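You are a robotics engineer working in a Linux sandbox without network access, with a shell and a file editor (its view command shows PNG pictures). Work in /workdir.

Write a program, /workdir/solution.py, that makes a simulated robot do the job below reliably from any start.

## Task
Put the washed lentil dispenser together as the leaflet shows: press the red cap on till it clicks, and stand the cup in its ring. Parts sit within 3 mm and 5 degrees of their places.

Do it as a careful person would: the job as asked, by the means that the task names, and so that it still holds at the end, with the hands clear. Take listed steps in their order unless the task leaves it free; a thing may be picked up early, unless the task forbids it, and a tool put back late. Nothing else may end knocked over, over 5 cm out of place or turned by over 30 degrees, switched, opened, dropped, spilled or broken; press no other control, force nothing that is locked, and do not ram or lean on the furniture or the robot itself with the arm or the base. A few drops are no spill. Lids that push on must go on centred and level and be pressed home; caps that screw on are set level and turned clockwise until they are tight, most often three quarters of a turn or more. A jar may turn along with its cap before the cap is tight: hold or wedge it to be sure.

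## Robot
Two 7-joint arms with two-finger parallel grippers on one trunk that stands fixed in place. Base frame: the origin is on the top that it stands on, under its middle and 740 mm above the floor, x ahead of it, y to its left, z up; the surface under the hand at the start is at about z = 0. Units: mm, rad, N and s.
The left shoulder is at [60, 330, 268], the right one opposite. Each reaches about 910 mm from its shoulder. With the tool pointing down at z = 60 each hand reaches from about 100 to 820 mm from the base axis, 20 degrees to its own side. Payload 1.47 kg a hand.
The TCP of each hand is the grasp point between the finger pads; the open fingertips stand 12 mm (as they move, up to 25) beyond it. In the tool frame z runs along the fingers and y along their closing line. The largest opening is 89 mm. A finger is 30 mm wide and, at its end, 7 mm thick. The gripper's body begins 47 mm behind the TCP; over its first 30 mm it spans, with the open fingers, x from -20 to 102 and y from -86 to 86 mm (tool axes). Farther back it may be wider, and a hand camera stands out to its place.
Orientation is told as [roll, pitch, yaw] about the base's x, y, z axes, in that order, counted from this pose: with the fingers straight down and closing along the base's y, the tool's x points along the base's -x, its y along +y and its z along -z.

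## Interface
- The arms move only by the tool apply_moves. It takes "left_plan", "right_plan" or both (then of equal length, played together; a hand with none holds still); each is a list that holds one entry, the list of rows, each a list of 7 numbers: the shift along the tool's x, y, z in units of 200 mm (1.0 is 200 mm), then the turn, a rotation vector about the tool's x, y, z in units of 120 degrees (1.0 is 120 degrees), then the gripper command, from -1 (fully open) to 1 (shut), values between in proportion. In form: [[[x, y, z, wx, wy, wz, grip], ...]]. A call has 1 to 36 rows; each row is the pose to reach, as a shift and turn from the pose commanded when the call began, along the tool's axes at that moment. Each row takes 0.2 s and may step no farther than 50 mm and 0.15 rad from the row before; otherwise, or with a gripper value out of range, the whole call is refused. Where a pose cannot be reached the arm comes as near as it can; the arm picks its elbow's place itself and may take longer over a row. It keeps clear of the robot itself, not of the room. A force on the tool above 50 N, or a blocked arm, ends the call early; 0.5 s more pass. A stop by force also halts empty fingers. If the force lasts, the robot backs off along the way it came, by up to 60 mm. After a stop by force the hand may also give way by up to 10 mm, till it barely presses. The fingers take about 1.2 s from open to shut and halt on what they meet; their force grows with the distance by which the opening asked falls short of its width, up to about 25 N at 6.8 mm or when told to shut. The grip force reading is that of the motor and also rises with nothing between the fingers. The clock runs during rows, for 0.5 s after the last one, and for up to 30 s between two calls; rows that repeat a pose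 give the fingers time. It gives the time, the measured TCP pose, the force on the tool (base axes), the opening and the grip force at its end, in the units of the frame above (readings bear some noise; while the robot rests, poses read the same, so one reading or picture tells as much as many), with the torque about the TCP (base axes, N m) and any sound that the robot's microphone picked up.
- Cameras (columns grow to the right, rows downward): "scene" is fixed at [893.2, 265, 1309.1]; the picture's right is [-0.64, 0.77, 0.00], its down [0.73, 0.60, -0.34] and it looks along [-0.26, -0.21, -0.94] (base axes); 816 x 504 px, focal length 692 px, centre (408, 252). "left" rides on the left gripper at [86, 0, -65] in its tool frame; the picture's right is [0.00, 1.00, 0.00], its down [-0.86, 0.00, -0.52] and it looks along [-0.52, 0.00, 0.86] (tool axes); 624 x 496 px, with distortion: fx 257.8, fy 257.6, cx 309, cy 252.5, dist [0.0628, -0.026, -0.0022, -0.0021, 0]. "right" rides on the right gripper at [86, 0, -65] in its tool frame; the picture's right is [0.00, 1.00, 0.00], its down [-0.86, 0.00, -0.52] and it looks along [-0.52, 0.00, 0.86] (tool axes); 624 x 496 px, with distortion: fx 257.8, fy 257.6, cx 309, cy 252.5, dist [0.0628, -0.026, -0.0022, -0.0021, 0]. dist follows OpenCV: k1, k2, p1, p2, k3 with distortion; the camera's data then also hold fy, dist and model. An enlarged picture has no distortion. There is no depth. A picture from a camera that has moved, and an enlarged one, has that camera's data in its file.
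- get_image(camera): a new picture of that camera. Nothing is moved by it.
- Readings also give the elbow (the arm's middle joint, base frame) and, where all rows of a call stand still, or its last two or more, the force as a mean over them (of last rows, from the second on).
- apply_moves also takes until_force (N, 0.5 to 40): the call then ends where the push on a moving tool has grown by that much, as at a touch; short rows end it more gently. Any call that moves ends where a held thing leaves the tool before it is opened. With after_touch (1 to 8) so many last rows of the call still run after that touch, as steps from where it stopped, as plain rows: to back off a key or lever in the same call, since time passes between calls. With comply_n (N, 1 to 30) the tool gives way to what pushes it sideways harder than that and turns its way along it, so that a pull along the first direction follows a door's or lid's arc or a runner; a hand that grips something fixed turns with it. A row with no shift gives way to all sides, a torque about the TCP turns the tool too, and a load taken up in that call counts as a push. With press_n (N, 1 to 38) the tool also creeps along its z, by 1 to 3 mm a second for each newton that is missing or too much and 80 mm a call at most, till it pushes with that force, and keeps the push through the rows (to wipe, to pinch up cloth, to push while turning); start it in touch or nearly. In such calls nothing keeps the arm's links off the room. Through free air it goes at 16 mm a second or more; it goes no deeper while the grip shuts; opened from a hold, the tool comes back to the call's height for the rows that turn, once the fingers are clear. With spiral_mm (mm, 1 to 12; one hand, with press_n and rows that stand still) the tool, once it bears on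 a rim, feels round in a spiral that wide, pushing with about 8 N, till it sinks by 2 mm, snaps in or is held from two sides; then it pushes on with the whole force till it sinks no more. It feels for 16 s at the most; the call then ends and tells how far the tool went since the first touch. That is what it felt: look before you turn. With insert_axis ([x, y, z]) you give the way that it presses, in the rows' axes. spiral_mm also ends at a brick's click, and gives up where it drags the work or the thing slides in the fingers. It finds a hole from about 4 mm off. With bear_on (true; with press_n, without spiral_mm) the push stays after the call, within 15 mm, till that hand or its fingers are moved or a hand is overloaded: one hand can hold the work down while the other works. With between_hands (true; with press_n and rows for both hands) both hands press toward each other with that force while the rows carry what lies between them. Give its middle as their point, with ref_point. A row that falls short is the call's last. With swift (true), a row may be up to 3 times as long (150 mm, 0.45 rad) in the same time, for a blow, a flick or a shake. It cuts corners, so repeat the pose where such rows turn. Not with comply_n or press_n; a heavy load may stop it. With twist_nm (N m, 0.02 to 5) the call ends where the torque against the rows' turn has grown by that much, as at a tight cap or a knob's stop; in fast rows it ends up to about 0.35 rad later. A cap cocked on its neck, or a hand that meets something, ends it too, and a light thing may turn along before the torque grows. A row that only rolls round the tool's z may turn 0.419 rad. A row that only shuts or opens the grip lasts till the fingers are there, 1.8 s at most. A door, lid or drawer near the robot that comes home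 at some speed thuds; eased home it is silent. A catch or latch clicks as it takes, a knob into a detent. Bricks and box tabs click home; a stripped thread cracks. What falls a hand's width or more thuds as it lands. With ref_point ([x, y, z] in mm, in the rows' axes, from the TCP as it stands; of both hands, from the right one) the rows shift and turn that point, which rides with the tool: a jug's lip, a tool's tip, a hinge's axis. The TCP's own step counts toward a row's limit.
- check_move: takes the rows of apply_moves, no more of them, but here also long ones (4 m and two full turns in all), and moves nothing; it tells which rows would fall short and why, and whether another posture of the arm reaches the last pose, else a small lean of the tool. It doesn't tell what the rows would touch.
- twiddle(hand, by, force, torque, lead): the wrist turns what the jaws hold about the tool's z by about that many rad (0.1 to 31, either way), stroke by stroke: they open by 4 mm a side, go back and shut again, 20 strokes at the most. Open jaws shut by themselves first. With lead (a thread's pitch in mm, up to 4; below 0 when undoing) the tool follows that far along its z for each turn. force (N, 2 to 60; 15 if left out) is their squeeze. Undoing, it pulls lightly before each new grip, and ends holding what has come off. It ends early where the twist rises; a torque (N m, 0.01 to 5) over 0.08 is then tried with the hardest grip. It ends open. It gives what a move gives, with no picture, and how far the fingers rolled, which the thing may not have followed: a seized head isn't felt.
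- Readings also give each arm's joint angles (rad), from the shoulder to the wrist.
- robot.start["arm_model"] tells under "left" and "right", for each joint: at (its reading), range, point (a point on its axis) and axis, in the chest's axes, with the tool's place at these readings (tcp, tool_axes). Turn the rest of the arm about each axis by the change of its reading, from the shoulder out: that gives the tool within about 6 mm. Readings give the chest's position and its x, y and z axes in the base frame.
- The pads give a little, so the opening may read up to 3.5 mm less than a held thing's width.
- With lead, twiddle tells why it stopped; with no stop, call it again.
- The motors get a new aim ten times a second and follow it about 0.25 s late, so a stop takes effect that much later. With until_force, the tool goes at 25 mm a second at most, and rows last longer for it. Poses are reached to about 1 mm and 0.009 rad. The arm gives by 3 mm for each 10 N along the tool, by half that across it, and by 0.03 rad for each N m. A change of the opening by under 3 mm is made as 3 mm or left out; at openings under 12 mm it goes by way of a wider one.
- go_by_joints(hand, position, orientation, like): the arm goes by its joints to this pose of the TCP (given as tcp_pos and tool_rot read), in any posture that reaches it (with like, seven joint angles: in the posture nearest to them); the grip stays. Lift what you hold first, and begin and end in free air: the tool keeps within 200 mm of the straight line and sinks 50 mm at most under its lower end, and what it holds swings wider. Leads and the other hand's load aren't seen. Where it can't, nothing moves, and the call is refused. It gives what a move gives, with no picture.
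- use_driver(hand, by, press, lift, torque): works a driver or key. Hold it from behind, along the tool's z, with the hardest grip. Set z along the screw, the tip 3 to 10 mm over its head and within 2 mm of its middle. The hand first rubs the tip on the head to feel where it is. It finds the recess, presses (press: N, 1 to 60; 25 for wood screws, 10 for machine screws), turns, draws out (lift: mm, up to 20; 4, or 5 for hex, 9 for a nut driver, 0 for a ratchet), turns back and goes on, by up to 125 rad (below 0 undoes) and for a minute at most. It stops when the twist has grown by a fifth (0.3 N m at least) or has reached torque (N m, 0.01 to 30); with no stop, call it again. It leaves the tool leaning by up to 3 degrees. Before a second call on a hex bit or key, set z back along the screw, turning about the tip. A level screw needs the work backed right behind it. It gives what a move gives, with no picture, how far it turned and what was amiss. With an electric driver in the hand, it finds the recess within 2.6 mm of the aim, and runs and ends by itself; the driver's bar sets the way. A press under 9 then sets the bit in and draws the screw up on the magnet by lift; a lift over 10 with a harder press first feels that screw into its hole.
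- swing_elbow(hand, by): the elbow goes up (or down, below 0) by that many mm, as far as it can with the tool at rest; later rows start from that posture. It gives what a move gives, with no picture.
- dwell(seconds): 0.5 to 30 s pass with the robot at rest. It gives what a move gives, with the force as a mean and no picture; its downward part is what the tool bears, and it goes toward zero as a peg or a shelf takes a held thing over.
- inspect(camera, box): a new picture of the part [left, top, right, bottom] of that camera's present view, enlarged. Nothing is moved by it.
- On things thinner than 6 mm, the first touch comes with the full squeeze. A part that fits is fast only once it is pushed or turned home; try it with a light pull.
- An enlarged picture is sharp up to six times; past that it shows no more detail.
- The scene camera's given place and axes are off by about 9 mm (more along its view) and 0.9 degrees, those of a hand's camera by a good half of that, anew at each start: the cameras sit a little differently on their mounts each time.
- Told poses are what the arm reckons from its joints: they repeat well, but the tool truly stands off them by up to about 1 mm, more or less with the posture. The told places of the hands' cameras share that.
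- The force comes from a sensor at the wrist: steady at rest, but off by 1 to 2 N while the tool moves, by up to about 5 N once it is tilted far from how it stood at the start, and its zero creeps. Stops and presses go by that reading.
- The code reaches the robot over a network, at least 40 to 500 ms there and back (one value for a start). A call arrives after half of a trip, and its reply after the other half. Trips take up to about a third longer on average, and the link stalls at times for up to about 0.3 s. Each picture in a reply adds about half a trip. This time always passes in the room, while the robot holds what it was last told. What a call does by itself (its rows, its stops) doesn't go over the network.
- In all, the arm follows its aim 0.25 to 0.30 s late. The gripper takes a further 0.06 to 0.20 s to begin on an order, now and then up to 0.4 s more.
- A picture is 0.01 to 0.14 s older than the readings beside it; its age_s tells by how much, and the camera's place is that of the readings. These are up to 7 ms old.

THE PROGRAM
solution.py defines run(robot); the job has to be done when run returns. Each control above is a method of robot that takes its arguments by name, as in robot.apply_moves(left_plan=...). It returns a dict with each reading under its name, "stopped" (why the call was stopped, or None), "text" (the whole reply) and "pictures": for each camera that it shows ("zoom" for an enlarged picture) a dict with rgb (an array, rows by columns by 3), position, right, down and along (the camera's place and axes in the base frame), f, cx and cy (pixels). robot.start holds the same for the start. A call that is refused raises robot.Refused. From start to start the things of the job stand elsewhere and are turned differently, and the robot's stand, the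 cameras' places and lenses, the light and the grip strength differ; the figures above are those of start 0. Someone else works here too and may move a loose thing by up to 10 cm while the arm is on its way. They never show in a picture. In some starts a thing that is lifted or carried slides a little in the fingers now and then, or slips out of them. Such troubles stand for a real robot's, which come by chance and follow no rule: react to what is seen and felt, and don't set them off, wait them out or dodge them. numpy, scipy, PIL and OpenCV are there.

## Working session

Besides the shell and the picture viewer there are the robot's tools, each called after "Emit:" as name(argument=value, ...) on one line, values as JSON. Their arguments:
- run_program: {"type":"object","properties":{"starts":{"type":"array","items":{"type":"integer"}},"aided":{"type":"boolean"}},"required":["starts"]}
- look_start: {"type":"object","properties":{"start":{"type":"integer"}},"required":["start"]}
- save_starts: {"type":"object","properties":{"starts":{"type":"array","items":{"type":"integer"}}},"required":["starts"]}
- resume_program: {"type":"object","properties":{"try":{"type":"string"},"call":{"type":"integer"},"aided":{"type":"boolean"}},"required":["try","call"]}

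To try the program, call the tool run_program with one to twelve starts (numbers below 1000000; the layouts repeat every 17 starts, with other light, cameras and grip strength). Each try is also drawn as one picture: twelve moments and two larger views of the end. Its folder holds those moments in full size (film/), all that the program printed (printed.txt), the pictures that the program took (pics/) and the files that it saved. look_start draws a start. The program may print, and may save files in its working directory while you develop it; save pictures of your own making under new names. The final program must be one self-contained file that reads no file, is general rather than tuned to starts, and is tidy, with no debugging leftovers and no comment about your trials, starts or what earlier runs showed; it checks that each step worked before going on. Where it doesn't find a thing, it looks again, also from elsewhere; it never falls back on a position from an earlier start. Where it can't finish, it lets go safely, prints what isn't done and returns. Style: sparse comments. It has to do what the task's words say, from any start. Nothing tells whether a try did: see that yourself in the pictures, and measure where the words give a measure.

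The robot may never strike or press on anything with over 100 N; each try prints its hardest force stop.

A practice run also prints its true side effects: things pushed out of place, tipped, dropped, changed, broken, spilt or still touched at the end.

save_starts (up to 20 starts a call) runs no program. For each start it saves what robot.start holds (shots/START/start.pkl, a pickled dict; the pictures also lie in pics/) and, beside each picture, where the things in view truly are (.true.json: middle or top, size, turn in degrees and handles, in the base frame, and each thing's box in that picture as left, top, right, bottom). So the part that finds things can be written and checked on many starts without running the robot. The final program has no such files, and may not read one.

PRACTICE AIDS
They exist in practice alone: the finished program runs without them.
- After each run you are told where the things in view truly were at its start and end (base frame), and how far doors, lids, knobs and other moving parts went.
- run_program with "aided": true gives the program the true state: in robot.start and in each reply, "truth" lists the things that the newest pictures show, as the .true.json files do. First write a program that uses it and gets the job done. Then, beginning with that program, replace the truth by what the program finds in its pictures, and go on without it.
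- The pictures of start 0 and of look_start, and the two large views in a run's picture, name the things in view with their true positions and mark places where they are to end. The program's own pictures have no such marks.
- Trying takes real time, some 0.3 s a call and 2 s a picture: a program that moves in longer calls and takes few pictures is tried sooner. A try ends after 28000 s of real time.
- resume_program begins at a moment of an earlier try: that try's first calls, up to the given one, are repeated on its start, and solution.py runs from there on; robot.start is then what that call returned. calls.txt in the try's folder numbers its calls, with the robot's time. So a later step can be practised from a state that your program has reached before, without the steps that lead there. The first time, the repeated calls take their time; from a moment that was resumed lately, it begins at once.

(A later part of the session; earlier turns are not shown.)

```bash
cd /workdir/dev; cat f_plan.py g_eyes.py d_grips.py
```

```text
# ---------------------------------------------------------------- choosing grips and ways

Way = namedtuple("Way", "cost arm grip tools postures part offsets")
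LIFT = at(z=140)


def cheapest(ways):
    return min(ways, key=lambda way: way.cost, default=None)


def used(ways, arm, count=None):
    """The grips in this arm's ways, the cheapest first; of too many, the best few and a random choice of the rest."""
    grips = list({id(way.grip): way.grip for way in sorted(ways, key=lambda way: way.cost) if way.arm is arm}.values())
    return grips[:3] + [grips[k] for k in 3 + RNG.permutation(len(grips[3:]))[:count]]


def followed(firsts, seconds):
    """Those of the first ways after which one of the second can follow in the same grip, at the cost of both."""
    costs = {(way.arm, id(way.grip)): way.cost for way in sorted(seconds, key=lambda way: -way.cost)}
    return [way._replace(cost=way.cost + costs[way.arm, id(way.grip)])
            for way in firsts if (way.arm, id(way.grip)) in costs]


def aloft(T):
    return at(z=max(0, 175 - T[2, 3])) @ T


def rate(arm, options, skip):
    """The possible ones among ways that have no postures yet."""
    widths = {(way.grip.opening, way.grip.width + 1) for way in options}
    hands = {pair: np.r_[hand_balls(pair[0]), finger_balls(pair[1])] for pair in widths}
    ways = []
    for first in range(0, len(options), 200):
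        batch = options[first:first + 200]
        costs, postures = arm.assess(np.array([way.tools for way in batch]),
                                     np.array([hands[way.grip.opening, way.grip.width + 1] for way in batch]), skip)
        ways += [way._replace(cost=way.cost + cost, postures=q)
                 for way, cost, q in zip(batch, costs, postures) if cost < np.inf]
    return ways


def ways_to_take(arm, name, places, grips):
    """Ways to come down on the part at each of these places and lift it; backward, they set it down."""
    options = []
    for T, grip, S in product(places, grips, SEATS[name].turns):
        G = T @ S @ grip.T
        if G[2, 2] < -0.25:
            tools = [aloft(G @ BACK_OFF), G @ BACK_OFF, G, LIFT @ G]
            options.append(Way(grip.cost, arm, grip, tools, None, T @ S, None))
    return rate(arm, options, [name])


def ways_to_fit(arm, name, seat, grips):
    """Ways to bring the part to its seat and draw the hand back."""
    options, loose = [], [other for other in SEATS if other not in arm.world.fitted and other != name]
    for k, offsets in enumerate(WAYS_IN[name]):
        stops = np.array([seat @ pose(offset) for offset in [*offsets, (0, 0, 0)]])
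        swept = load_balls(name, np.concatenate(np.linspace(stops[:-1], stops[1:], 6)))
        if arm.world.room(swept, set(SHAPES) - {"leaflet", *loose}).min() > 4:
            for grip, S in product(grips, SEATS[name].turns):
                G = stops @ S @ grip.T
                if G[0, 2, 2] < -0.25:
                    tools = [*G, G[-1] @ BACK_OFF, aloft(G[-1] @ BACK_OFF)]
                    options.append(Way(1.5 * k * (name == "tray"), arm, grip, tools, None, S, offsets))
    return rate(arm, options, [name])


def finger_on(face, orientation):
    """The tool pose of that orientation whose shut fingertips touch the middle of a face that looks along +x."""
    corners = np.array(list(product((-14, 14), (-6.5, 6.5), [fingertip(0) - 1])))
    depth = apply(orientation, corners)[:, 0]
    touching = corners[depth < depth.min() + 2].mean(0)
    return face @ at(apply(orientation, touching)[0] - depth.min() + 1, 0, 0) @ orientation @ pose(-touching)


def ways_to_push(arm, face):
    """Ways to set the shut fingers on a face."""
    options, shut = [], Grip(None, 0, 0, 0, False)
    for lean, side, roll in product((12, 25, 40, 55), range(-60, 61, 20), range(0, 360, 90)):
        orientation = turn(X, side) @ turn(Y, lean) @ downward(roll)
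        tools = [finger_on(face @ at(*offset), orientation) for offset in ((30, 0, 55), (18, 0, 0), (0, 0, 0))]
        options.append(Way(0.3 * (roll == 180), arm, shut, tools, None, orientation, None))
    return rate(arm, options, ["axle", "cap"])


def with_backing(way, backings):
    """The cheapest backing way that keeps clear of this way's arm, and the cost of the two."""
    def body(one, k):
        return np.r_[carried(one.tools[k], hand_balls(one.grip.opening)), one.arm.chain.link_balls(one.postures[k])]

    if not backings:
        return np.inf, None
    own = np.concatenate([body(way, k) for k in (1, 2)])
    room = ball_room(np.array([np.r_[body(backing, 0), body(backing, 2)] for backing in backings]), own)
    costs = np.where(room > 6, np.array([backing.cost for backing in backings]) + 25 / room.clip(1, 40), np.inf)
    return way.cost + costs.min(), backings[costs.argmin()]


def free_places(world, name, count=60):
    """Level places, on a board or on the bare table, where the part could be set down with room round it."""
    shape, places = SHAPES[name], []
    attitude = {"wheel": turn(X, 45), "axle": turn(Y, -13.5)}.get(name, LEVEL) @ pose(-shape.centre)
    attitude = at(z=-apply(attitude, shape.corners)[:, 2].min()) @ attitude
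    foot = circle((0, 0, 4), Z, norm(apply(attitude, shape.corners)[:, :2]).max() + 8, 12)
    boards = [board for board in world.places if "board" in board]
    for _ in range(3000):
        T = at(RNG.uniform(360, 610), RNG.uniform(-400, 400)) @ turn(Z, RNG.uniform(0, 360))
        rim = apply(T, foot)
        raised = sum((SHAPES[board].distance(apply(inv(world.places[board]), rim)) < 0 for board in boards), np.zeros(12))
        above = np.c_[np.r_[rim, T[None, :3, 3]] + 30 * Z, np.zeros(13)]
        if raised.min() == raised.max() and world.room(above, [name, "unseen", *boards]) > 22:
            places.append(at(z=9 * raised[0]) @ T @ attitude)
            if len(places) == count:
                break
    return places


# ---------------------------------------------------------------- looking

LIKELY, POSSIBLE = 0.3, 0.22
NO_MATCH = Match(None, POSSIBLE, 0, None)
STAR = np.r_[np.eye(3), -np.eye(3)]


def around(name, T, margin=12.0):
    """Corners of a box round the thing."""
    shape = SHAPES[name]
    return apply(T, list(product(*zip(shape.low - margin, shape.high + margin))))


class Eyes:
    """Keeps the places of things up to date with the hands' cameras."""

    def __init__(self, world, arms):
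        self.world, self.places, self.arms = world, world.places, arms

    def arm_for(self, point):
        arm = min(self.arms, key=lambda arm: norm(point - arm.chain.shoulder) + 1000 * bool(arm.held))
        arm.other.park()
        return arm

    def from_two_sides(self, arm, centre, distances, extent):
        views = []
        for side in (-17, 17):
            arm.visit([arm.aimed(downward(azimuth, pitch, side * arm.outward), centre, distance)
                       for azimuth in (0, arm.azimuth(centre)) for distance in distances for pitch in (31, 38, 15)])
            views.append(arm.look(centre + extent))
        return views

    def overview(self, arm, centre):
        """Two wide pictures of the table round a point, and then six close ones."""
        views = self.from_two_sides(arm, centre, (520, 450), square(230, 350, 0))
        return views + [arm.look(centre + (x, y, 0) + square(110, 120, 0)) for x in (-105, 105) for y in (-225, 0, 225)]

    def close_match(self, name, spot):
        """The best match round a spot in two new pictures from close by."""
        extent = (SHAPES[name].radius + KINDS[name].span) * STAR
        try:
            views = self.from_two_sides(self.arm_for(spot), spot, (290, 350, 410), extent)
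        except NoWay:
            return NO_MATCH
        return best(best_match(name, spot, views, self.world.covers(pose(spot)), upset) for upset in (False, True))

    def pick_out(self, name, overviews):
        """The best match among the spots of the thing's colour; doubtful ones get a closer look."""
        sure, tried = KINDS[name].sure, []
        for spot in colour_spots(name, [view for views in overviews for view in views[:2]], self.places):
            views = [view for views in overviews for view in views if view.shows(spot[None])[0]][-4:]
            if views:
                match = best_match(name, spot, views, self.world.covers(pose(spot)))
                if match.quality > sure:
                    return match
                tried.append((match, spot))
        found = best([NO_MATCH] + [match for match, _ in tried])
        order = np.argsort([0.04 * k - match.quality for k, (match, _) in enumerate(tried)])
        for k in order[:3 * (name in SEATS)]:
            if found.quality < sure:
                found = best([found, self.close_match(name, tried[k][1])])
        return found

    def search(self, name):
        """Finds a thing anew: at its last place, round that place, then all over the table."""
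        last = apply(self.places.get(name, at(480)), SHAPES[name].centre)
        found = self.close_match(name, last) if name in SEATS else NO_MATCH
        for x, y in (np.clip(last[:2], (420, -400), (560, 400)), (530, 290), (530, -290), (400, 0)):
            if found.quality < KINDS[name].sure - 0.05:
                centre = np.array([x, y, 20.0])
                found = best([found, self.pick_out(name, [self.overview(self.arm_for(centre), centre)])])
        if found.T is None:
            raise Missing(name)
        self.world.put(name, found.T)

    def survey(self):
        centres = [np.array([530, 290 * arm.outward, 20.0]) for arm in self.arms]
        overviews = [self.overview(self.arm_for(centre), centre) for centre in centres]
        self.note("stand", best(self.pick_out("stand", [views]) for views in overviews))
        if "stand" not in self.places:
            self.search("stand")
        for arm, views in list(zip(self.arms, overviews))[::-1]:
            self.calibrate(arm)
            for view in views:
                view.T = view.told @ arm.correction
        centre = np.array([190, 0, 130])
        arm.visit([arm.aimed(downward(azimuth, pitch), centre, distance)
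                   for distance in (500, 450) for pitch in (-15, 0) for azimuth in (0, -30, 30, 60, -60)])
        self.note("leaflet", best_match("leaflet", centre, [arm.look(centre + 270 * STAR)], {}))
        self.note("basket", best_match("basket", np.array([305, -590, 80]), overviews[0][:2], {}))
        for name in ("sieve", "wheel", "cup", "cap", "tray", "axle", "lid", "housing", "hopper"):
            self.note(name, self.pick_out(name, overviews))
        for arm, views in zip(self.arms, overviews):
            self.note(f"{arm.side} board", self.pick_out(f"{arm.side} board", [views[:2]]))
        for name in {"wheel", "axle", "cap"} & set(self.places):
            T = self.places[name]
            self.places[name + " rest"] = pose(T[:3, 3]) @ turn(Z, heading(T[:3, 0]))

    def note(self, name, match):
        if match.quality > POSSIBLE:
            self.places[name] = match.T

    def calibrate(self, arm):
        """Measures how the hand's camera sits on its mount, from four views of the stand."""
        arm.other.park()
        stand, views = self.places["stand"], []
        middle = apply(stand, SHAPES["stand"].centre)
        for swing, pitch, side in ((0, 40, 0), (100, 0, 0), (0, 5, 22), (-100, 0, 0)):
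            arm.visit([arm.aimed(downward(arm.azimuth(middle) + swing + extra, pitch + lean, side), middle, distance)
                       for lean in (0, 15) for distance in (330, 380) for extra in (0, 15, -15, -0.3 * swing)])
            views.append(arm.look(around("stand", stand, 20)))
        for mm, degrees in ((11, 2), (3, 1), (1.5, 0.5)):
            matches = [fit("stand", stand, [view], {}, mm, degrees) for view in views]
            correction, stand = mount_correction(views, matches)
            for view in views:
                view.T = view.told @ correction
        log("calib", *["%.2f %.1f %.1f |" % (m.quality, *apart(m.T, stand)) for m in matches])
        if not all(match.quality > LIKELY and near(match.T, stand, 3, 1) for match in matches):
            raise Setback("the views of the stand disagree")
        arm.correction, self.places["stand"] = correction, stand

    def match(self, arm, name, guess, view, *slack):
        covers = self.world.covers(guess) | ({arm.held: arm.T @ arm.hold} if arm.held else {})
        return fit(name, guess, [view], covers, *slack)

    def see(self, arm, name, guess, mm, degrees, view=None):
        """The pose of a thing that should be near the guess."""
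        match = self.match(arm, name, guess, view or arm.look(around(name, guess)), mm, degrees)
        if match.quality < POSSIBLE:
            raise Missing(name)
        return match.T

    def see_held(self, arm, view=None):
        """Measures how the part sits between the fingers; if it matches worse than before, it may have slid."""
        if arm.pinch.blind:
            return
        name, guess, axes = arm.held, arm.T @ arm.hold, arm.T[:3, :3]
        mm, degrees = np.array([[5, 2.5, 5], [3, 8, 3]])
        wide = None if view else arm.look(around(name, guess, 20))
        match = self.match(arm, name, guess, view or wide, mm / 2, degrees / 2, axes)
        if match.quality < 0.8 * arm.clarity:
            wide = wide or arm.look(around(name, guess, 20))
            slides = [arm.T @ at(x, 0, z) @ turn(Y, swing) @ arm.hold
                      for x, z in ((0, 0), (0, 10), (-10, 4), (10, 4)) for swing in (0, -20, 20)]
            slid = max((self.match(arm, name, T, wide, mm, degrees, axes) for T in slides),
                       key=lambda one: one.quality * min(one.seen, 0.2))
            if slid.quality > 1.15 * match.quality and slid.seen > 0.12:
                match = slid
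        if match.quality < POSSIBLE:
            raise Fumbled(f"the {name} cannot be made out in the hand")
        arm.hold, arm.clarity = inv(arm.T) @ match.T, match.quality

    def see_stand(self, arm):
        self.world.put("stand", self.see(arm, "stand", self.places["stand"], (5, 5, 1.5), (0.1, 0.1, 3)))

    def see_mate(self, arm, name, view):
        """The part's seat, going by the thing it goes on as far as that is in sight."""
        mate = SEATS[name].mate
        tilt = 0.1 if mate == "stand" else 0.3
        match = self.match(arm, mate, self.places[mate], view, (1.5, 1.5, 0.4), (tilt, tilt, 1.5))
        if match.seen < 0.07:
            return self.places[mate] @ SEATS[name].T
        if match.quality < POSSIBLE:
            raise Missing("stand")
        return match.T @ SEATS[name].T

    def see_seat(self, arm):
        """Measures the held part and what it goes on in one picture, and gives the seat."""
        mate = SEATS[arm.held].mate
        view = arm.look(np.r_[around(arm.held, arm.T @ arm.hold, 6), around(mate, self.places[mate], 6)])
        self.see_held(arm, view)
        return self.see_mate(arm, arm.held, view)

    def face(self, arm, point, azimuth):
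        """Takes the camera over a point, to see along the azimuth or against it."""
        arm.visit([arm.aimed(downward(azimuth + half + extra, pitch), point, 210)
                   for extra in (0, 30, -30, 90) for pitch in (20, 35) for half in (0, 180)])


# ---------------------------------------------------------------- grips

Grip = namedtuple("Grip", "T width opening cost blind")
BACK_OFF = at(z=-85)
CAMERA = (86, 0, -65)


def share_in_sight(name, T, width):
    eye = apply(T, CAMERA)
    points, _, visible = SHAPES[name].outline(eye)
    return (visible & ~behind(carried(T, jaw_balls(width)), points, eye)).mean()


def pinches(name, centre, closing, approach, width, reaches, leans, slides=(0,), play=18, cost=0.0):
    """Grips round one closing line: the deepest one for each lean and slide that clears the part itself."""
    found, opening = [], min(width + play, OPEN)
    balls = np.concatenate([hand_balls(width + 3)] + [hand_balls(opening) - (0, 0, back, 0) for back in (0, 12, 30)])
    for lean, slide, flip in product(leans, slides, (1, -1)):
        z = rot(closing * np.radians(lean)) @ approach
        x = np.cross(closing, z)
        for k, reach in enumerate(reaches):
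            T = pose(centre + x * slide + z * (reach - fingertip(width)), np.array([flip * x, flip * closing, z]).T)
            if (SHAPES[name].distance(apply(T, balls[:, :3])) > balls[:, 3] + 0.8).all():
                blind = share_in_sight(name, T, width) < 0.16
                found.append(Grip(T, width, opening, cost + 0.25 * k + abs(lean) / 60 + abs(slide) / 40 + 3 * blind, blind))
                break
    return found


def all_grips():
    def across(axis, degrees):
        return rot(axis * np.radians(degrees))

    leans, all_round = range(-30, 31, 10), range(-180, 180, 22)
    grips = {
        "tray": pinches("tray", (0, -50.2, 16), X, -Z, 31.5, (4.5, 2), (-10, 0, 10, 20, 30), (-7, 0)),
        "housing": pinches("housing", (0, 0, 68), X, -Z, 54, (12,), leans)
        + pinches("housing", (0, 0, 68), Y, -Z, 70, (12,), leans, cost=0.3),
        "wheel": pinches("wheel", (0, 0, 21), Y, -Z, 2.6, (9, 6), (0, -8, 8), play=14)
        + pinches("wheel", (0, 0, 19), Y, -Z, 2.6, (6, 3), (-90, -65, -45, 45, 65, 90), play=14, cost=1)
        + pinches("wheel", (0, 0, 0), X, -Z, 46, (7,), (0, 22, 45, 68), cost=2),
        "axle": [],
        "cap": pinches("cap", (-9, 0, 0), Y, -Z, 22, (2.3,), (0,), (8.5,), play=14, cost=0.6)
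        + pinches("cap", (-10, 0, 0), Y, -Z, 22, (7,), (0, -10, -20), (8, 10), play=14)
        + pinches("cap", (-9, 0, 0), Y, -Z, 22, (5,), all_round, play=14, cost=2)
        + pinches("cap", (-9, 0, 0), X, -Z, 18, (6,), (0,), play=14, cost=0.5),
        "hopper": pinches("hopper", (40.6, 0, 80), X, -Z, 2.7, (12, 8), range(-60, 61, 15))
        + pinches("hopper", (0, 40.6, 80), Y, -Z, 2.7, (12, 8), range(-60, 61, 15)),
        "sieve": pinches("sieve", (39.6, 0, 16), X, -Z, 8.8, (6, 3), leans, play=14)
        + pinches("sieve", (0, 39.6, 16), Y, -Z, 8.8, (6, 3), leans, play=14),
        "lid": [],
        "cup": pinches("cup", (0, -60, 39), X, -Z, 4.5, (9,), range(-30, 76, 15))
        + pinches("cup", (0, -68, 41), X, -Z, 4.5, (5,), range(15, 36, 5), cost=0.3)
        + pinches("cup", (0, -75, 39), X, -Z, 4.5, (14,), range(10, 21, 5), cost=0.3),
    }
    for closing, width in ((X, 54), (Y, 70)):
        grips["housing"] += pinches("housing", (0, 0, 47), closing, -Z, width, (8, 0, -8), all_round, cost=1.5)
    for roll in range(-30, 46, 15):
        R = across(X, roll)
        grips["axle"] += pinches("axle", (11, 0, 0), R @ Y, -R @ Z, 38, (8, 5), (0,), (-6,), cost=abs(roll) / 60)
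        grips["axle"] += pinches("axle", (11, 0, 0), R @ Y, -R @ Z, 38, (5,), (-10, 10, 20, 30), (-7, -10), cost=0.3)
        grips["axle"] += pinches("axle", (11, 0, 0), R @ Y, -R @ Z, 38, (6,), (60, 90, -45), cost=1.5)
        grips["lid"] += pinches("lid", (0, 0, 21), across(Z, roll) @ X, -Z, 24, (8, 5, 2), leans)
    for yaw in range(0, 180, 30):
        for height in (34, 14):
            grips["cup"] += pinches("cup", (0, 0, height), across(Z, yaw) @ X, -Z, 50, (8,), all_round, cost=0.8)
    return {name: wide + [grip._replace(opening=grip.width + 7, cost=grip.cost + 1) for grip in wide if grip.cost < 1]
            for name, wide in grips.items()}
```

```bash
cd /workdir/dev; cat c_view.py c_vision.py d_kin.py
```

```text
# ---------------------------------------------------------------- pictures

def camera_pose(picture):
    axes = np.array([picture["right"], picture["down"], picture["along"]], float).T
    return pose(picture["position"], rot(rotvec(axes)))


def behind(balls, points, eye):
    """Which of the points the balls hide from the eye."""
    to_balls = balls[:, :3] - eye
    edge = np.sqrt(np.maximum(norm(to_balls) ** 2 - (balls[:, 3] + 1.2) ** 2, 0))
    return ((unit(points - eye) @ to_balls.T > edge) & (norm(points - eye)[..., None] > edge)).any(-1)


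class View:
    """A pinhole picture and the place of its camera."""

    def __init__(self, picture, correction, hand):
        self.told = camera_pose(picture)
        self.T = self.told @ correction
        self.f, self.middle = picture["f"], np.array([picture["cx"], picture["cy"]])
        self.rgb = np.asarray(picture["rgb"], np.float32)[..., :3] / 255
        self.smooth = cv2.GaussianBlur(np.sqrt(self.rgb), (0, 0), 0.8)
        self.size = np.array(self.rgb.shape[1::-1])
        self.hand = hand

    @property
    def eye(self):
        return self.T[:3, 3]

    def project(self, points):
        local = (points - self.eye) @ self.T[:3, :3]
        return self.f * local[..., :2] / np.maximum(local[..., 2:], 1) + self.middle

    def scale(self, points):
        """Pixels per mm."""
        return self.f / np.maximum((points - self.eye) @ self.T[:3, 2], 1)

    def on_level(self, pixels, z):
        rays = np.insert((pixels - self.middle) / self.f, 2, 1, axis=-1) @ self.T[:3, :3].T
        return self.eye + rays * (z - self.eye[2]) / np.minimum(rays[..., 2:], -1e-3)

    def shows(self, points):
        pixels = self.project(points)
        inside = ((pixels > 2) & (pixels < self.size - 3)).all(-1)
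        return inside & ~behind(self.hand, points, self.eye)

    def edges(self, points, along, reach):
        """The three clearest edges across each point: offsets in mm, weights, and the way an offset is measured."""
        pixels, scale = self.project(points), self.scale(points)
        tangent = self.project(points + 0.1 * along) - pixels
        usable = norm(tangent) > 0.02 * scale
        tangent = unit(tangent)
        normal = tangent[:, ::-1] * (1, -1)
        stride = max(0.6, np.median(scale) * reach / 40)
        count = int(reach * np.median(scale) / stride) + 3
        steps = stride * np.arange(-count, count + 1)
        profile = 0
        for slide in np.linspace(-1, 1, 5) * np.clip(np.median(scale), 1.5, 5):
            spots = np.float32(pixels[:, None] + normal[:, None] * steps[:, None] + tangent[:, None] * slide)
            profile = profile + cv2.remap(self.smooth, spots, None, cv2.INTER_LINEAR, borderMode=cv2.BORDER_REPLICATE)
        slope = norm(profile[:, 2:] - profile[:, :-2]) / 10
        before, here, after = slope[:, :-2], slope[:, 1:-1], slope[:, 2:]
        peaks = np.where((here > before) & (here >= after), here, 0)
        offsets = steps[2:-2] + 0.5 * stride * (before - after) / np.minimum(before - 2 * here + after, -1e-9)
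        peaks = np.clip(peaks - 1.5 * np.percentile(slope, 30, axis=1, keepdims=True) - 0.001, 0, None)
        weights = peaks / (peaks + 0.006) * usable[:, None]
        best = np.argsort(-weights / (1 + (steps[2:-2] / steps[-1]) ** 2), axis=1)[:, :3]
        lean = (normal * (pixels - self.middle)).sum(1) / self.f
        return (np.take_along_axis(offsets, best, 1) / scale[:, None], np.take_along_axis(weights, best, 1),
                np.c_[normal, -lean] @ self.T[:3, :3].T)

    def edge_maps(self, point, radius, step):
        """Edge strength round a point for each of eight directions, spread by the search step."""
        scale = self.scale(point)
        shrink = min(1.0, 3 / (step * scale))
        middle, half = self.project(point), 1.2 * radius * scale
        low = np.clip(middle - half, 0, self.size - 12).astype(int)
        high = np.clip(middle + half, low + 12, self.size).astype(int)
        crop = self.smooth[low[1]:high[1], low[0]:high[0]]
        crop = cv2.resize(crop, None, fx=shrink, fy=shrink, interpolation=cv2.INTER_AREA)
        gx, gy = (cv2.Sobel(crop, -1, k, 1 - k) / 8 for k in (1, 0))
        xx, yy, xy = (cv2.blur((a * b).sum(-1), (3, 3)) for a, b in ((gx, gx), (gy, gy), (gx, gy)))
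        strength, direction = np.sqrt(np.hypot(xx - yy, 2 * xy)), np.arctan2(2 * xy, xx - yy) / 2
        strength = strength / (strength + 0.012)
        maps = []
        for k in range(8):
            fitting = np.float32(strength * np.cos(direction - k * np.pi / 8) ** 16)
            fitting = np.clip(fitting - 0.7 * cv2.GaussianBlur(fitting, (0, 0), 5), 0, None)
            maps.append(cv2.GaussianBlur(cv2.dilate(fitting, np.ones((3, 3))), (0, 0), 0.4 * step * scale * shrink))
        return np.array(maps), low, shrink

    def paint(self, colour):
        """How much each pixel looks like the colour; the table's wood sets the shade and the colour cast."""
        logs = np.log(cv2.GaussianBlur(self.rgb, (0, 0), 1.2) + 0.02)
        tones = np.stack([logs[..., 0] - logs[..., 1], logs[..., 2] - logs[..., 1], logs[..., 1]])
        wood = (np.abs(tones[0] - tones[1] - 0.65) < 0.3) & (tones[2] > np.median(tones[2]) - 0.3)
        cast = np.median(tones[:, wood if wood.mean() > 0.05 else ~wood], axis=1) - (0.22, -0.44, 0)
        red, blue, light = tones - np.clip(cast, (-0.08, -0.08, -3), 0.08)[:, None, None]
        plain = ramp(np.abs(red), 0.3, 0.2) * ramp(np.abs(blue + 0.08), 0.27, 0.17)
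        if colour == "clear":
            teal = np.float32(-0.85 * red - 0.52 * blue - 0.04)
            ground = np.where((light > -0.8) & (np.abs(teal) < 0.12), teal, 0)
            coarse = cv2.resize(ground, None, fx=0.125, fy=0.125, interpolation=cv2.INTER_AREA)
            teal = teal - cv2.resize(median_filter(coarse, 21), tuple(self.size))
            return ramp(teal, 0.015, 0.05) * ramp(teal, 0.22, 0.15) * ramp(light, -0.8, -0.5)
        if colour == "white":
            ground = cv2.morphologyEx(np.float32(light), cv2.MORPH_OPEN, np.ones((15, 15)))
            return plain * np.maximum(ramp(light, 0.05, 0.3), ramp(light - ground, 0.15, 0.4) * ramp(light, -0.4, -0.1))
        return {
            "green": ramp(red, -0.12, -0.25) * ramp(blue, 0.15, 0.05),
            "blue": ramp(blue, 0.1, 0.25) * ramp(red, 0, -0.1),
            "orange": ramp(red, 0.35, 0.48) * ramp(blue + 0.5 * red, -0.05, -0.2),
            "red": ramp(red, 0.45, 0.65) * ramp(blue + 0.5 * red, -0.05, 0.1),
            "black": plain * ramp(light, -0.6, -0.95),
            "grey": ramp(red - blue, 0.25, 0.15) * ramp(red, -0.25, -0.15) * ramp(light, -0.8, -0.5),
        }[colour]


def ramp(value, low, high):
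    return np.clip((value - low) / (high - low), 0, 1)


def lookup(image, pixels):
    columns, rows = np.moveaxis(np.clip(pixels + 0.5, 0, np.array(image.shape[::-1]) - 1).astype(int), -1, 0)
    return image[rows, columns]


# ---------------------------------------------------------------- finding things

Match = namedtuple("Match", "T quality seen information")


def best(matches):
    return max(matches, key=lambda match: match.quality)


def edge_rows(name, T, views, covers, reach):
    """Edges near the model's visible ones, and how a small move of the model shifts it across them."""
    rows, shape = [], SHAPES[name]
    for view in views:
        points, along, visible = shape.outline(apply(inv(T), view.eye))
        points, along = apply(T, points), along @ T[:3, :3].T
        visible &= view.shows(points)
        for other, place in covers.items():
            if other != name:
                visible &= ~SHAPES[other].hides(apply(inv(place), points), apply(inv(place), view.eye), 0.3)
        if visible.sum() > 5:
            points = points[visible]
            offsets, weights, across = view.edges(points, along[visible], reach)
            rows.append((offsets, weights, np.c_[across, np.cross(points - T[:3, 3], across)], 1 / view.scale(points)))
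    return [np.concatenate(column) for column in zip(*rows)]


def fit(name, guess, views, covers, mm=3.0, degrees=4.0, axes=np.eye(3)):
    """The pose near the guess at which the model's edges lie best on those in the views."""
    spread = np.r_[np.ones(3) * mm, np.radians(np.ones(3) * degrees)]
    frame = np.kron(np.eye(2), axes)
    prior = frame @ np.diag(spread ** -2) @ frame.T
    wide = np.clip(1.5 * spread[:3].max() + spread[3:].max() * SHAPES[name].radius, 2.5, 25)
    T = guess
    for reach, starts in ((wide, 30), (max(2.5, wide / 3), 12), (2.0, 1)):
        rows = edge_rows(name, T, views, covers, reach)
        if not rows:
            return Match(guess, 0.0, 0, prior)
        offsets, weights, J, pixel = rows
        home, trust = difference(T, guess), np.minimum(1, 0.5 / pixel)
        steps = (RNG.normal(size=(starts, 6)) * spread * 0.7 * reach / wide) @ frame.T
        steps[0] = 0
        for width in np.geomspace(reach / 4, max(0.3, reach / 12), 8):
            misses = offsets - (steps @ J.T)[..., None]
            likely = weights * np.exp(-0.5 * (misses / np.maximum(width, 0.7 * pixel)[:, None]) ** 2)
            shares = likely / (likely.sum(-1, keepdims=True) + 0.15) * weights * trust[:, None]
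            information = (J.T * shares.sum(-1)[:, None]) @ J
            pull = (shares * misses).sum(-1) @ J + (home - steps) @ prior
            steps = steps + np.linalg.solve(information + prior, pull[..., None])[..., 0]
        support = likely.max(-1) @ trust
        k = np.argmax(0.3 * support - 0.5 * (((steps - home) @ prior) * (steps - home)).sum(1))
        T = nudged(T, steps[k])
    return Match(T, support[k] / trust.sum(), len(J) / len(SHAPES[name].samples), information[k])


def sweep(name, poses, spot, span, views, count=5):
    """The best few of these poses, each tried at all places round the spot."""
    shape = SHAPES[name]
    step = np.clip(shape.radius / 20, 1.2, 7)
    grid = np.arange(-span, span + step / 2, step)
    shifts = np.array([(x, y, 0) for x, y in product(grid, grid) if np.hypot(x, y) <= span])
    poses = at(*spot[:2]) @ poses
    middle = apply(poses, shape.centre).mean(0)
    scores = np.zeros((len(poses), len(shifts)), np.float32)
    for view in views:
        maps, corner, shrink = view.edge_maps(middle, shape.radius + span, step)
        points, along, visible = shape.outline(apply(inv(poses), view.eye), len(shape.samples) // 130 + 1)
        points, along = apply(poses, points), along @ np.swapaxes(poses[:, :3, :3], 1, 2)
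        pixels = view.project(points)
        tangent = view.project(points + 0.1 * along) - pixels
        bins = np.round(np.arctan2(tangent[..., 0], -tangent[..., 1]) * 8 / np.pi).astype(int) % 8
        moves = np.round((view.project(middle + shifts) - view.project(middle)) * shrink).astype(int)
        rim = np.abs(moves).max() + 1
        maps = np.pad(maps, ((0, 0), (2 * rim, 2 * rim), (2 * rim, 2 * rim)))
        _, height, width = maps.shape
        cells = np.clip((pixels - corner + 0.5) * shrink + 2 * rim, rim, (width - rim, height - rim)).astype(int)
        index = (bins * height + cells[..., 1]) * width + cells[..., 0]
        for k in range(len(poses)):
            scores[k] += maps.ravel()[index[k, visible[k], None] + moves @ (1, width)].mean(0)
    found = []
    for k in np.argsort(-scores.max(1))[:60]:
        T = pose(shifts[scores[k].argmax()]) @ poses[k]
        if len(found) < count and not any(near(T, other, 3 * step, 14) for other in found):
            found.append(T)
    return found


def resting_poses(name, upset=False):
    """Poses round the origin in which the thing can lie, level or tipped on a board's edge."""
    shape, kind = SHAPES[name], KINDS[name]
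    attitudes = kind.upset if upset else kind.usual
    yaw_step = np.clip(350 / shape.radius, 2, 12)
    poses = []
    for attitude in attitudes:
        yaws = np.arange(0, 360 if upset else kind.yaws, yaw_step)
        for tip in [np.eye(4)] + [turn(rot(Z * k * np.pi / 2) @ X, kind.tip) for k in range(4 if kind.tip else 0)]:
            T = tip @ attitude @ pose(-shape.centre)
            T = at(z=5 * (name in SEATS) - apply(T, shape.corners)[:, 2].min()) @ T
            poses += [turn(Z, yaw) @ T for yaw in yaws]
    return np.array(poses)


def colour_spots(name, views, places, count=4):
    """Free places on the table where the wide views show a patch of the thing's colour and size."""
    kind = KINDS[name]
    spots = np.stack(np.meshgrid(np.arange(60, 780, 4.0), np.arange(-760, 700, 4.0), [kind.height]), -1)[:, :, 0]
    total, seen = np.zeros((2, *spots.shape[:2]), np.float32)
    others = {other: place for other, place in places.items() if other in KINDS and other != name
              and "board" not in other and "board" not in name}
    for view in views:
        shown = view.shows(spots)
        for other, place in others.items():
            outline = cv2.convexHull(np.int32(view.project(apply(place, SHAPES[other].corners)).clip(-5000, 5000)))
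            shown &= lookup(cv2.fillConvexPoly(np.zeros(view.size[::-1]), outline, 1), view.project(spots)) == 0
        total += lookup(view.paint(kind.colour), view.project(spots)) * shown
        seen += shown
    patch = total / np.maximum(seen, 1)
    size = kind.patch / 8
    patch = cv2.GaussianBlur(patch, (0, 0), 0.6 * size) - 0.9 * cv2.GaussianBlur(patch, (0, 0), 1.6 * size)
    found = []
    while len(found) < count and patch.max() > 0.02:
        found.append(spots.reshape(-1, 3)[patch.argmax()])
        patch[norm(spots - found[-1]) < 0.8 * kind.patch + 15] = 0
    return found


def best_match(name, spot, views, covers, upset=False):
    """The best pose of the thing round the spot, whichever way it is turned."""
    loose = name in SEATS
    slack = (max(4, SHAPES[name].radius / 15), 6) if loose else ((8, 8, 3), (0.3, 0.3, 2))
    matches = []
    for T in sweep(name, resting_poses(name, upset), spot, KINDS[name].span, views):
        match = fit(name, T, views, covers, *slack)
        sunk = loose and apply(match.T, SHAPES[name].corners)[:, 2].min() < -4.5
        matches.append(match._replace(quality=match.quality * (1 - 0.15 * upset - 0.3 * sunk)))
    return best(matches)


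def mount_correction(views, matches):
    """The camera's offset from its told place, such that all views put the thing in one place on the table."""
    posture_noise = np.diag([0.1] * 3 + [2e-6] * 3)
    roots = [np.linalg.cholesky(inv(inv(m.information + 1e-3 * np.eye(6)) + posture_noise)).T for m in matches]
    seen = [inv(view.T) @ match.T for view, match in zip(views, matches)]

    def misses(x):
        correction, T = nudged(LEVEL, x[:6]), nudged(matches[0].T, x[6:])
        rows = [root @ difference(view.told @ correction @ S, T) for view, S, root in zip(views, seen, roots)]
        return np.concatenate(rows + [x[:6] / (4, 4, 8, 0.01, 0.01, 0.01), T[2, [0, 1, 3]] / (0.003, 0.003, 1.5)])

    x = least_squares(misses, np.zeros(12), x_scale=[1, 1, 1, 0.003, 0.003, 0.003] * 2).x
    return nudged(LEVEL, x[:6]), nudged(matches[0].T, x[6:])


# ---------------------------------------------------------------- kinematics and free space

OPEN = 88.8


def fingertip(gap):
    """How far the fingertips stand beyond the TCP."""
    return np.sqrt(55 ** 2 - (gap / 2 - 8.9) ** 2) - 30


def mirrored(balls):
    return np.array(balls + [(x, -y, z, r) for x, y, z, r in balls], float)


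def finger_balls(gap):
    """The fingers as balls (x, y, z, radius) in the tool frame."""
    tip, half = fingertip(gap), gap / 2
    balls = [(x, half + 3.5, tip - back, 3.5) for x in np.linspace(-11.5, 11.5, 5) for back in (3.5, 10.5)]
    balls += [(x, half + 6.5, tip - back, 6.5) for x in (-8.5, 0, 8.5) for back in (21, 32)]
    return mirrored(balls + [(0, half + 15, tip - 46, 16)])


def hand_balls(gap):
    sides = [(0, gap / 2 + 25, fingertip(gap) - 63, 19), (0, 33, -69, 24), (0, 26, -97, 33), (0, 17, -128, 41),
             (0, 42, -162, 24)]
    middle = [(0, 0, -69, 24), (0, 0, -162, 45), (-40, 0, -102, 29), (86, 0, -65, 27), (62, 0, -103, 22),
              (0, 0, -205, 50), (0, 0, -255, 52)]
    return np.r_[finger_balls(gap), mirrored(sides), middle]


def jaw_balls(gap):
    """What the hand's camera sees of the hand."""
    balls = hand_balls(gap)
    return balls[balls[:, 2] > -60]


def load_balls(name, T):
    samples = SHAPES[name].samples
    samples = samples[samples[:, 6] == 0]
    points = np.r_[samples[::len(samples) // 40, :3], SHAPES[name].corners[::len(SHAPES[name].corners) // 20 + 1]]
    return carried(T, np.c_[points, np.zeros(len(points))])


def carried(T, balls):
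    points = apply(T, balls[..., :3])
    return np.concatenate([points, np.broadcast_to(balls[..., 3:], points.shape[:-1] + (1,))], axis=-1)


def ball_room(A, b):
    """Least distance between each set of balls in A and the balls b."""
    squares = (A[..., :3] ** 2).sum(-1)[..., None] + (b[:, :3] ** 2).sum(-1) - 2 * A[..., :3] @ b[:, :3].T
    return (np.sqrt(np.abs(squares)) - A[..., 3:] - b[:, 3]).min((-1, -2))


class Chain:
    """An arm's kinematics, for many postures at a time."""

    def __init__(self, model, chest):
        self.zero = np.array(model["at"], float)
        self.low, self.high = np.array(model["range"], float).T
        self.points = apply(chest, model["point"])
        self.axes = unit(model["axis"]) @ chest[:3, :3].T
        self.tool = chest @ pose(model["tcp"], rot(rotvec(np.array(model["tool_axes"]).T)))
        self.twists = np.zeros((7, 4, 4))
        self.twists[:, :3, :3] = np.cross(np.eye(3), self.axes[:, None])
        self.twists[:, :3, 3] = np.cross(self.points, self.axes)
        self.shoulder = self.points[1]

    def forward(self, q):
        """The tool's pose, and each joint's point and axis."""
        T, points, axes = np.eye(4), [], []
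        for k, K in enumerate(self.twists):
            d = (q[..., k] - self.zero[k])[..., None, None]
            T = T @ (np.eye(4) + np.sin(d) * K + (1 - np.cos(d)) * (K @ K))
            points.append(apply(T, self.points[k]))
            axes.append(T[..., :3, :3] @ self.axes[k])
        return T @ self.tool, np.stack(points, -2), np.stack(axes, -2)

    def follow(self, q, goal, rounds=2, damping=1.0):
        """Postures that reach the goals with the least joint motion, and what is left of the way."""
        for k in range(rounds + 1):
            T, points, axes = self.forward(q)
            R = goal[..., :3, :3] @ np.swapaxes(T[..., :3, :3], -1, -2)
            left = np.concatenate([goal[..., :3, 3] - T[..., :3, 3],
                                   200 * rotvec(R.reshape(-1, 3, 3)).reshape(R.shape[:-1])], -1)
            if k == rounds:
                return q, norm(left)
            J = np.concatenate([np.cross(axes, T[..., None, :3, 3] - points), 200 * axes], -1)
            step = (J @ np.linalg.solve(np.swapaxes(J, -1, -2) @ J + damping * np.eye(6), left[..., None]))[..., 0]
            q = q + step / np.maximum(1, 2 * np.abs(step).max(-1, keepdims=True))

    def postures(self, goals, swivels=(0, -0.5, 0.5, -1.1, 1.1)):
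        """For each goal, one posture for each way of holding the elbow."""
        way = goals[:, :3, 3] - 200 * goals[:, :3, 2] - self.shoulder
        up = np.sign(self.axes[0, 2])
        q = np.zeros((len(goals), len(swivels), 7)) + (0, 0.3, 0, 1.6, 0, 1.2, 0)
        q[..., 0] = up * np.arctan2(way[:, 1], way[:, 0])[:, None] - 0.7 * np.array(swivels)
        q[..., 2] = swivels
        R = np.swapaxes(self.forward(q)[0][..., :3, :3], -1, -2) @ goals[:, None, :3, :3]
        roll = np.arctan2(R[..., 1, 0] - R[..., 0, 1], R[..., 0, 0] + R[..., 1, 1])
        q[..., 6] = roll * np.sign(self.axes[6] @ self.tool[:3, 2])
        q = self.follow(q, goals[:, None], 10, 200.0)[0]
        return (q + np.pi) % (2 * np.pi) - np.pi

    def margin(self, q):
        return np.minimum(q - self.low, self.high - q).min(-1)

    def link_balls(self, q):
        _, p, a = self.forward(q)
        shoulder, top, elbow, wrist = (p[..., k, :] for k in (1, 2, 3, 5))
        forearm = a[..., 4, :] * np.sign(((wrist - elbow) * a[..., 4, :]).sum(-1, keepdims=True))
        points = [shoulder + (top - shoulder) * share for share in (0.5, 0.8)] + [elbow]
        points += [wrist - forearm * back for back in (280, 210, 140, 70, 0)]
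        radii = np.broadcast_to([[70], [70], [85], [65], [58], [58], [64], [74]], q.shape[:-1] + (8, 1))
        return np.concatenate([np.stack(points, -2), radii], -1)

    def shoulder_balls(self, q):
        """The upper arm's bulge beside the shoulder joint."""
        _, p, a = self.forward(q)
        upper, aside = unit(p[..., 2, :] - self.shoulder), 68 * a[..., 1, :]
        points = np.stack([self.shoulder + aside + upper * length for length in (0, 50, 100)], -2)
        return np.insert(points, 3, 58, axis=-1)

    def strain(self, q):
        """A cost for postures near joint limits, stretched out or with the elbow far to a side."""
        margin = self.margin(q)
        cost = 2 * np.clip(0.5 - margin, 0, None) + 2 * np.clip(0.9 - q[..., 3], 0, None)
        cost += np.clip(0.4 - np.abs(q[..., 5]), 0, None) + 0.2 * np.abs(q[..., 2])
        return np.where(margin > 0.12, cost, np.inf)
```

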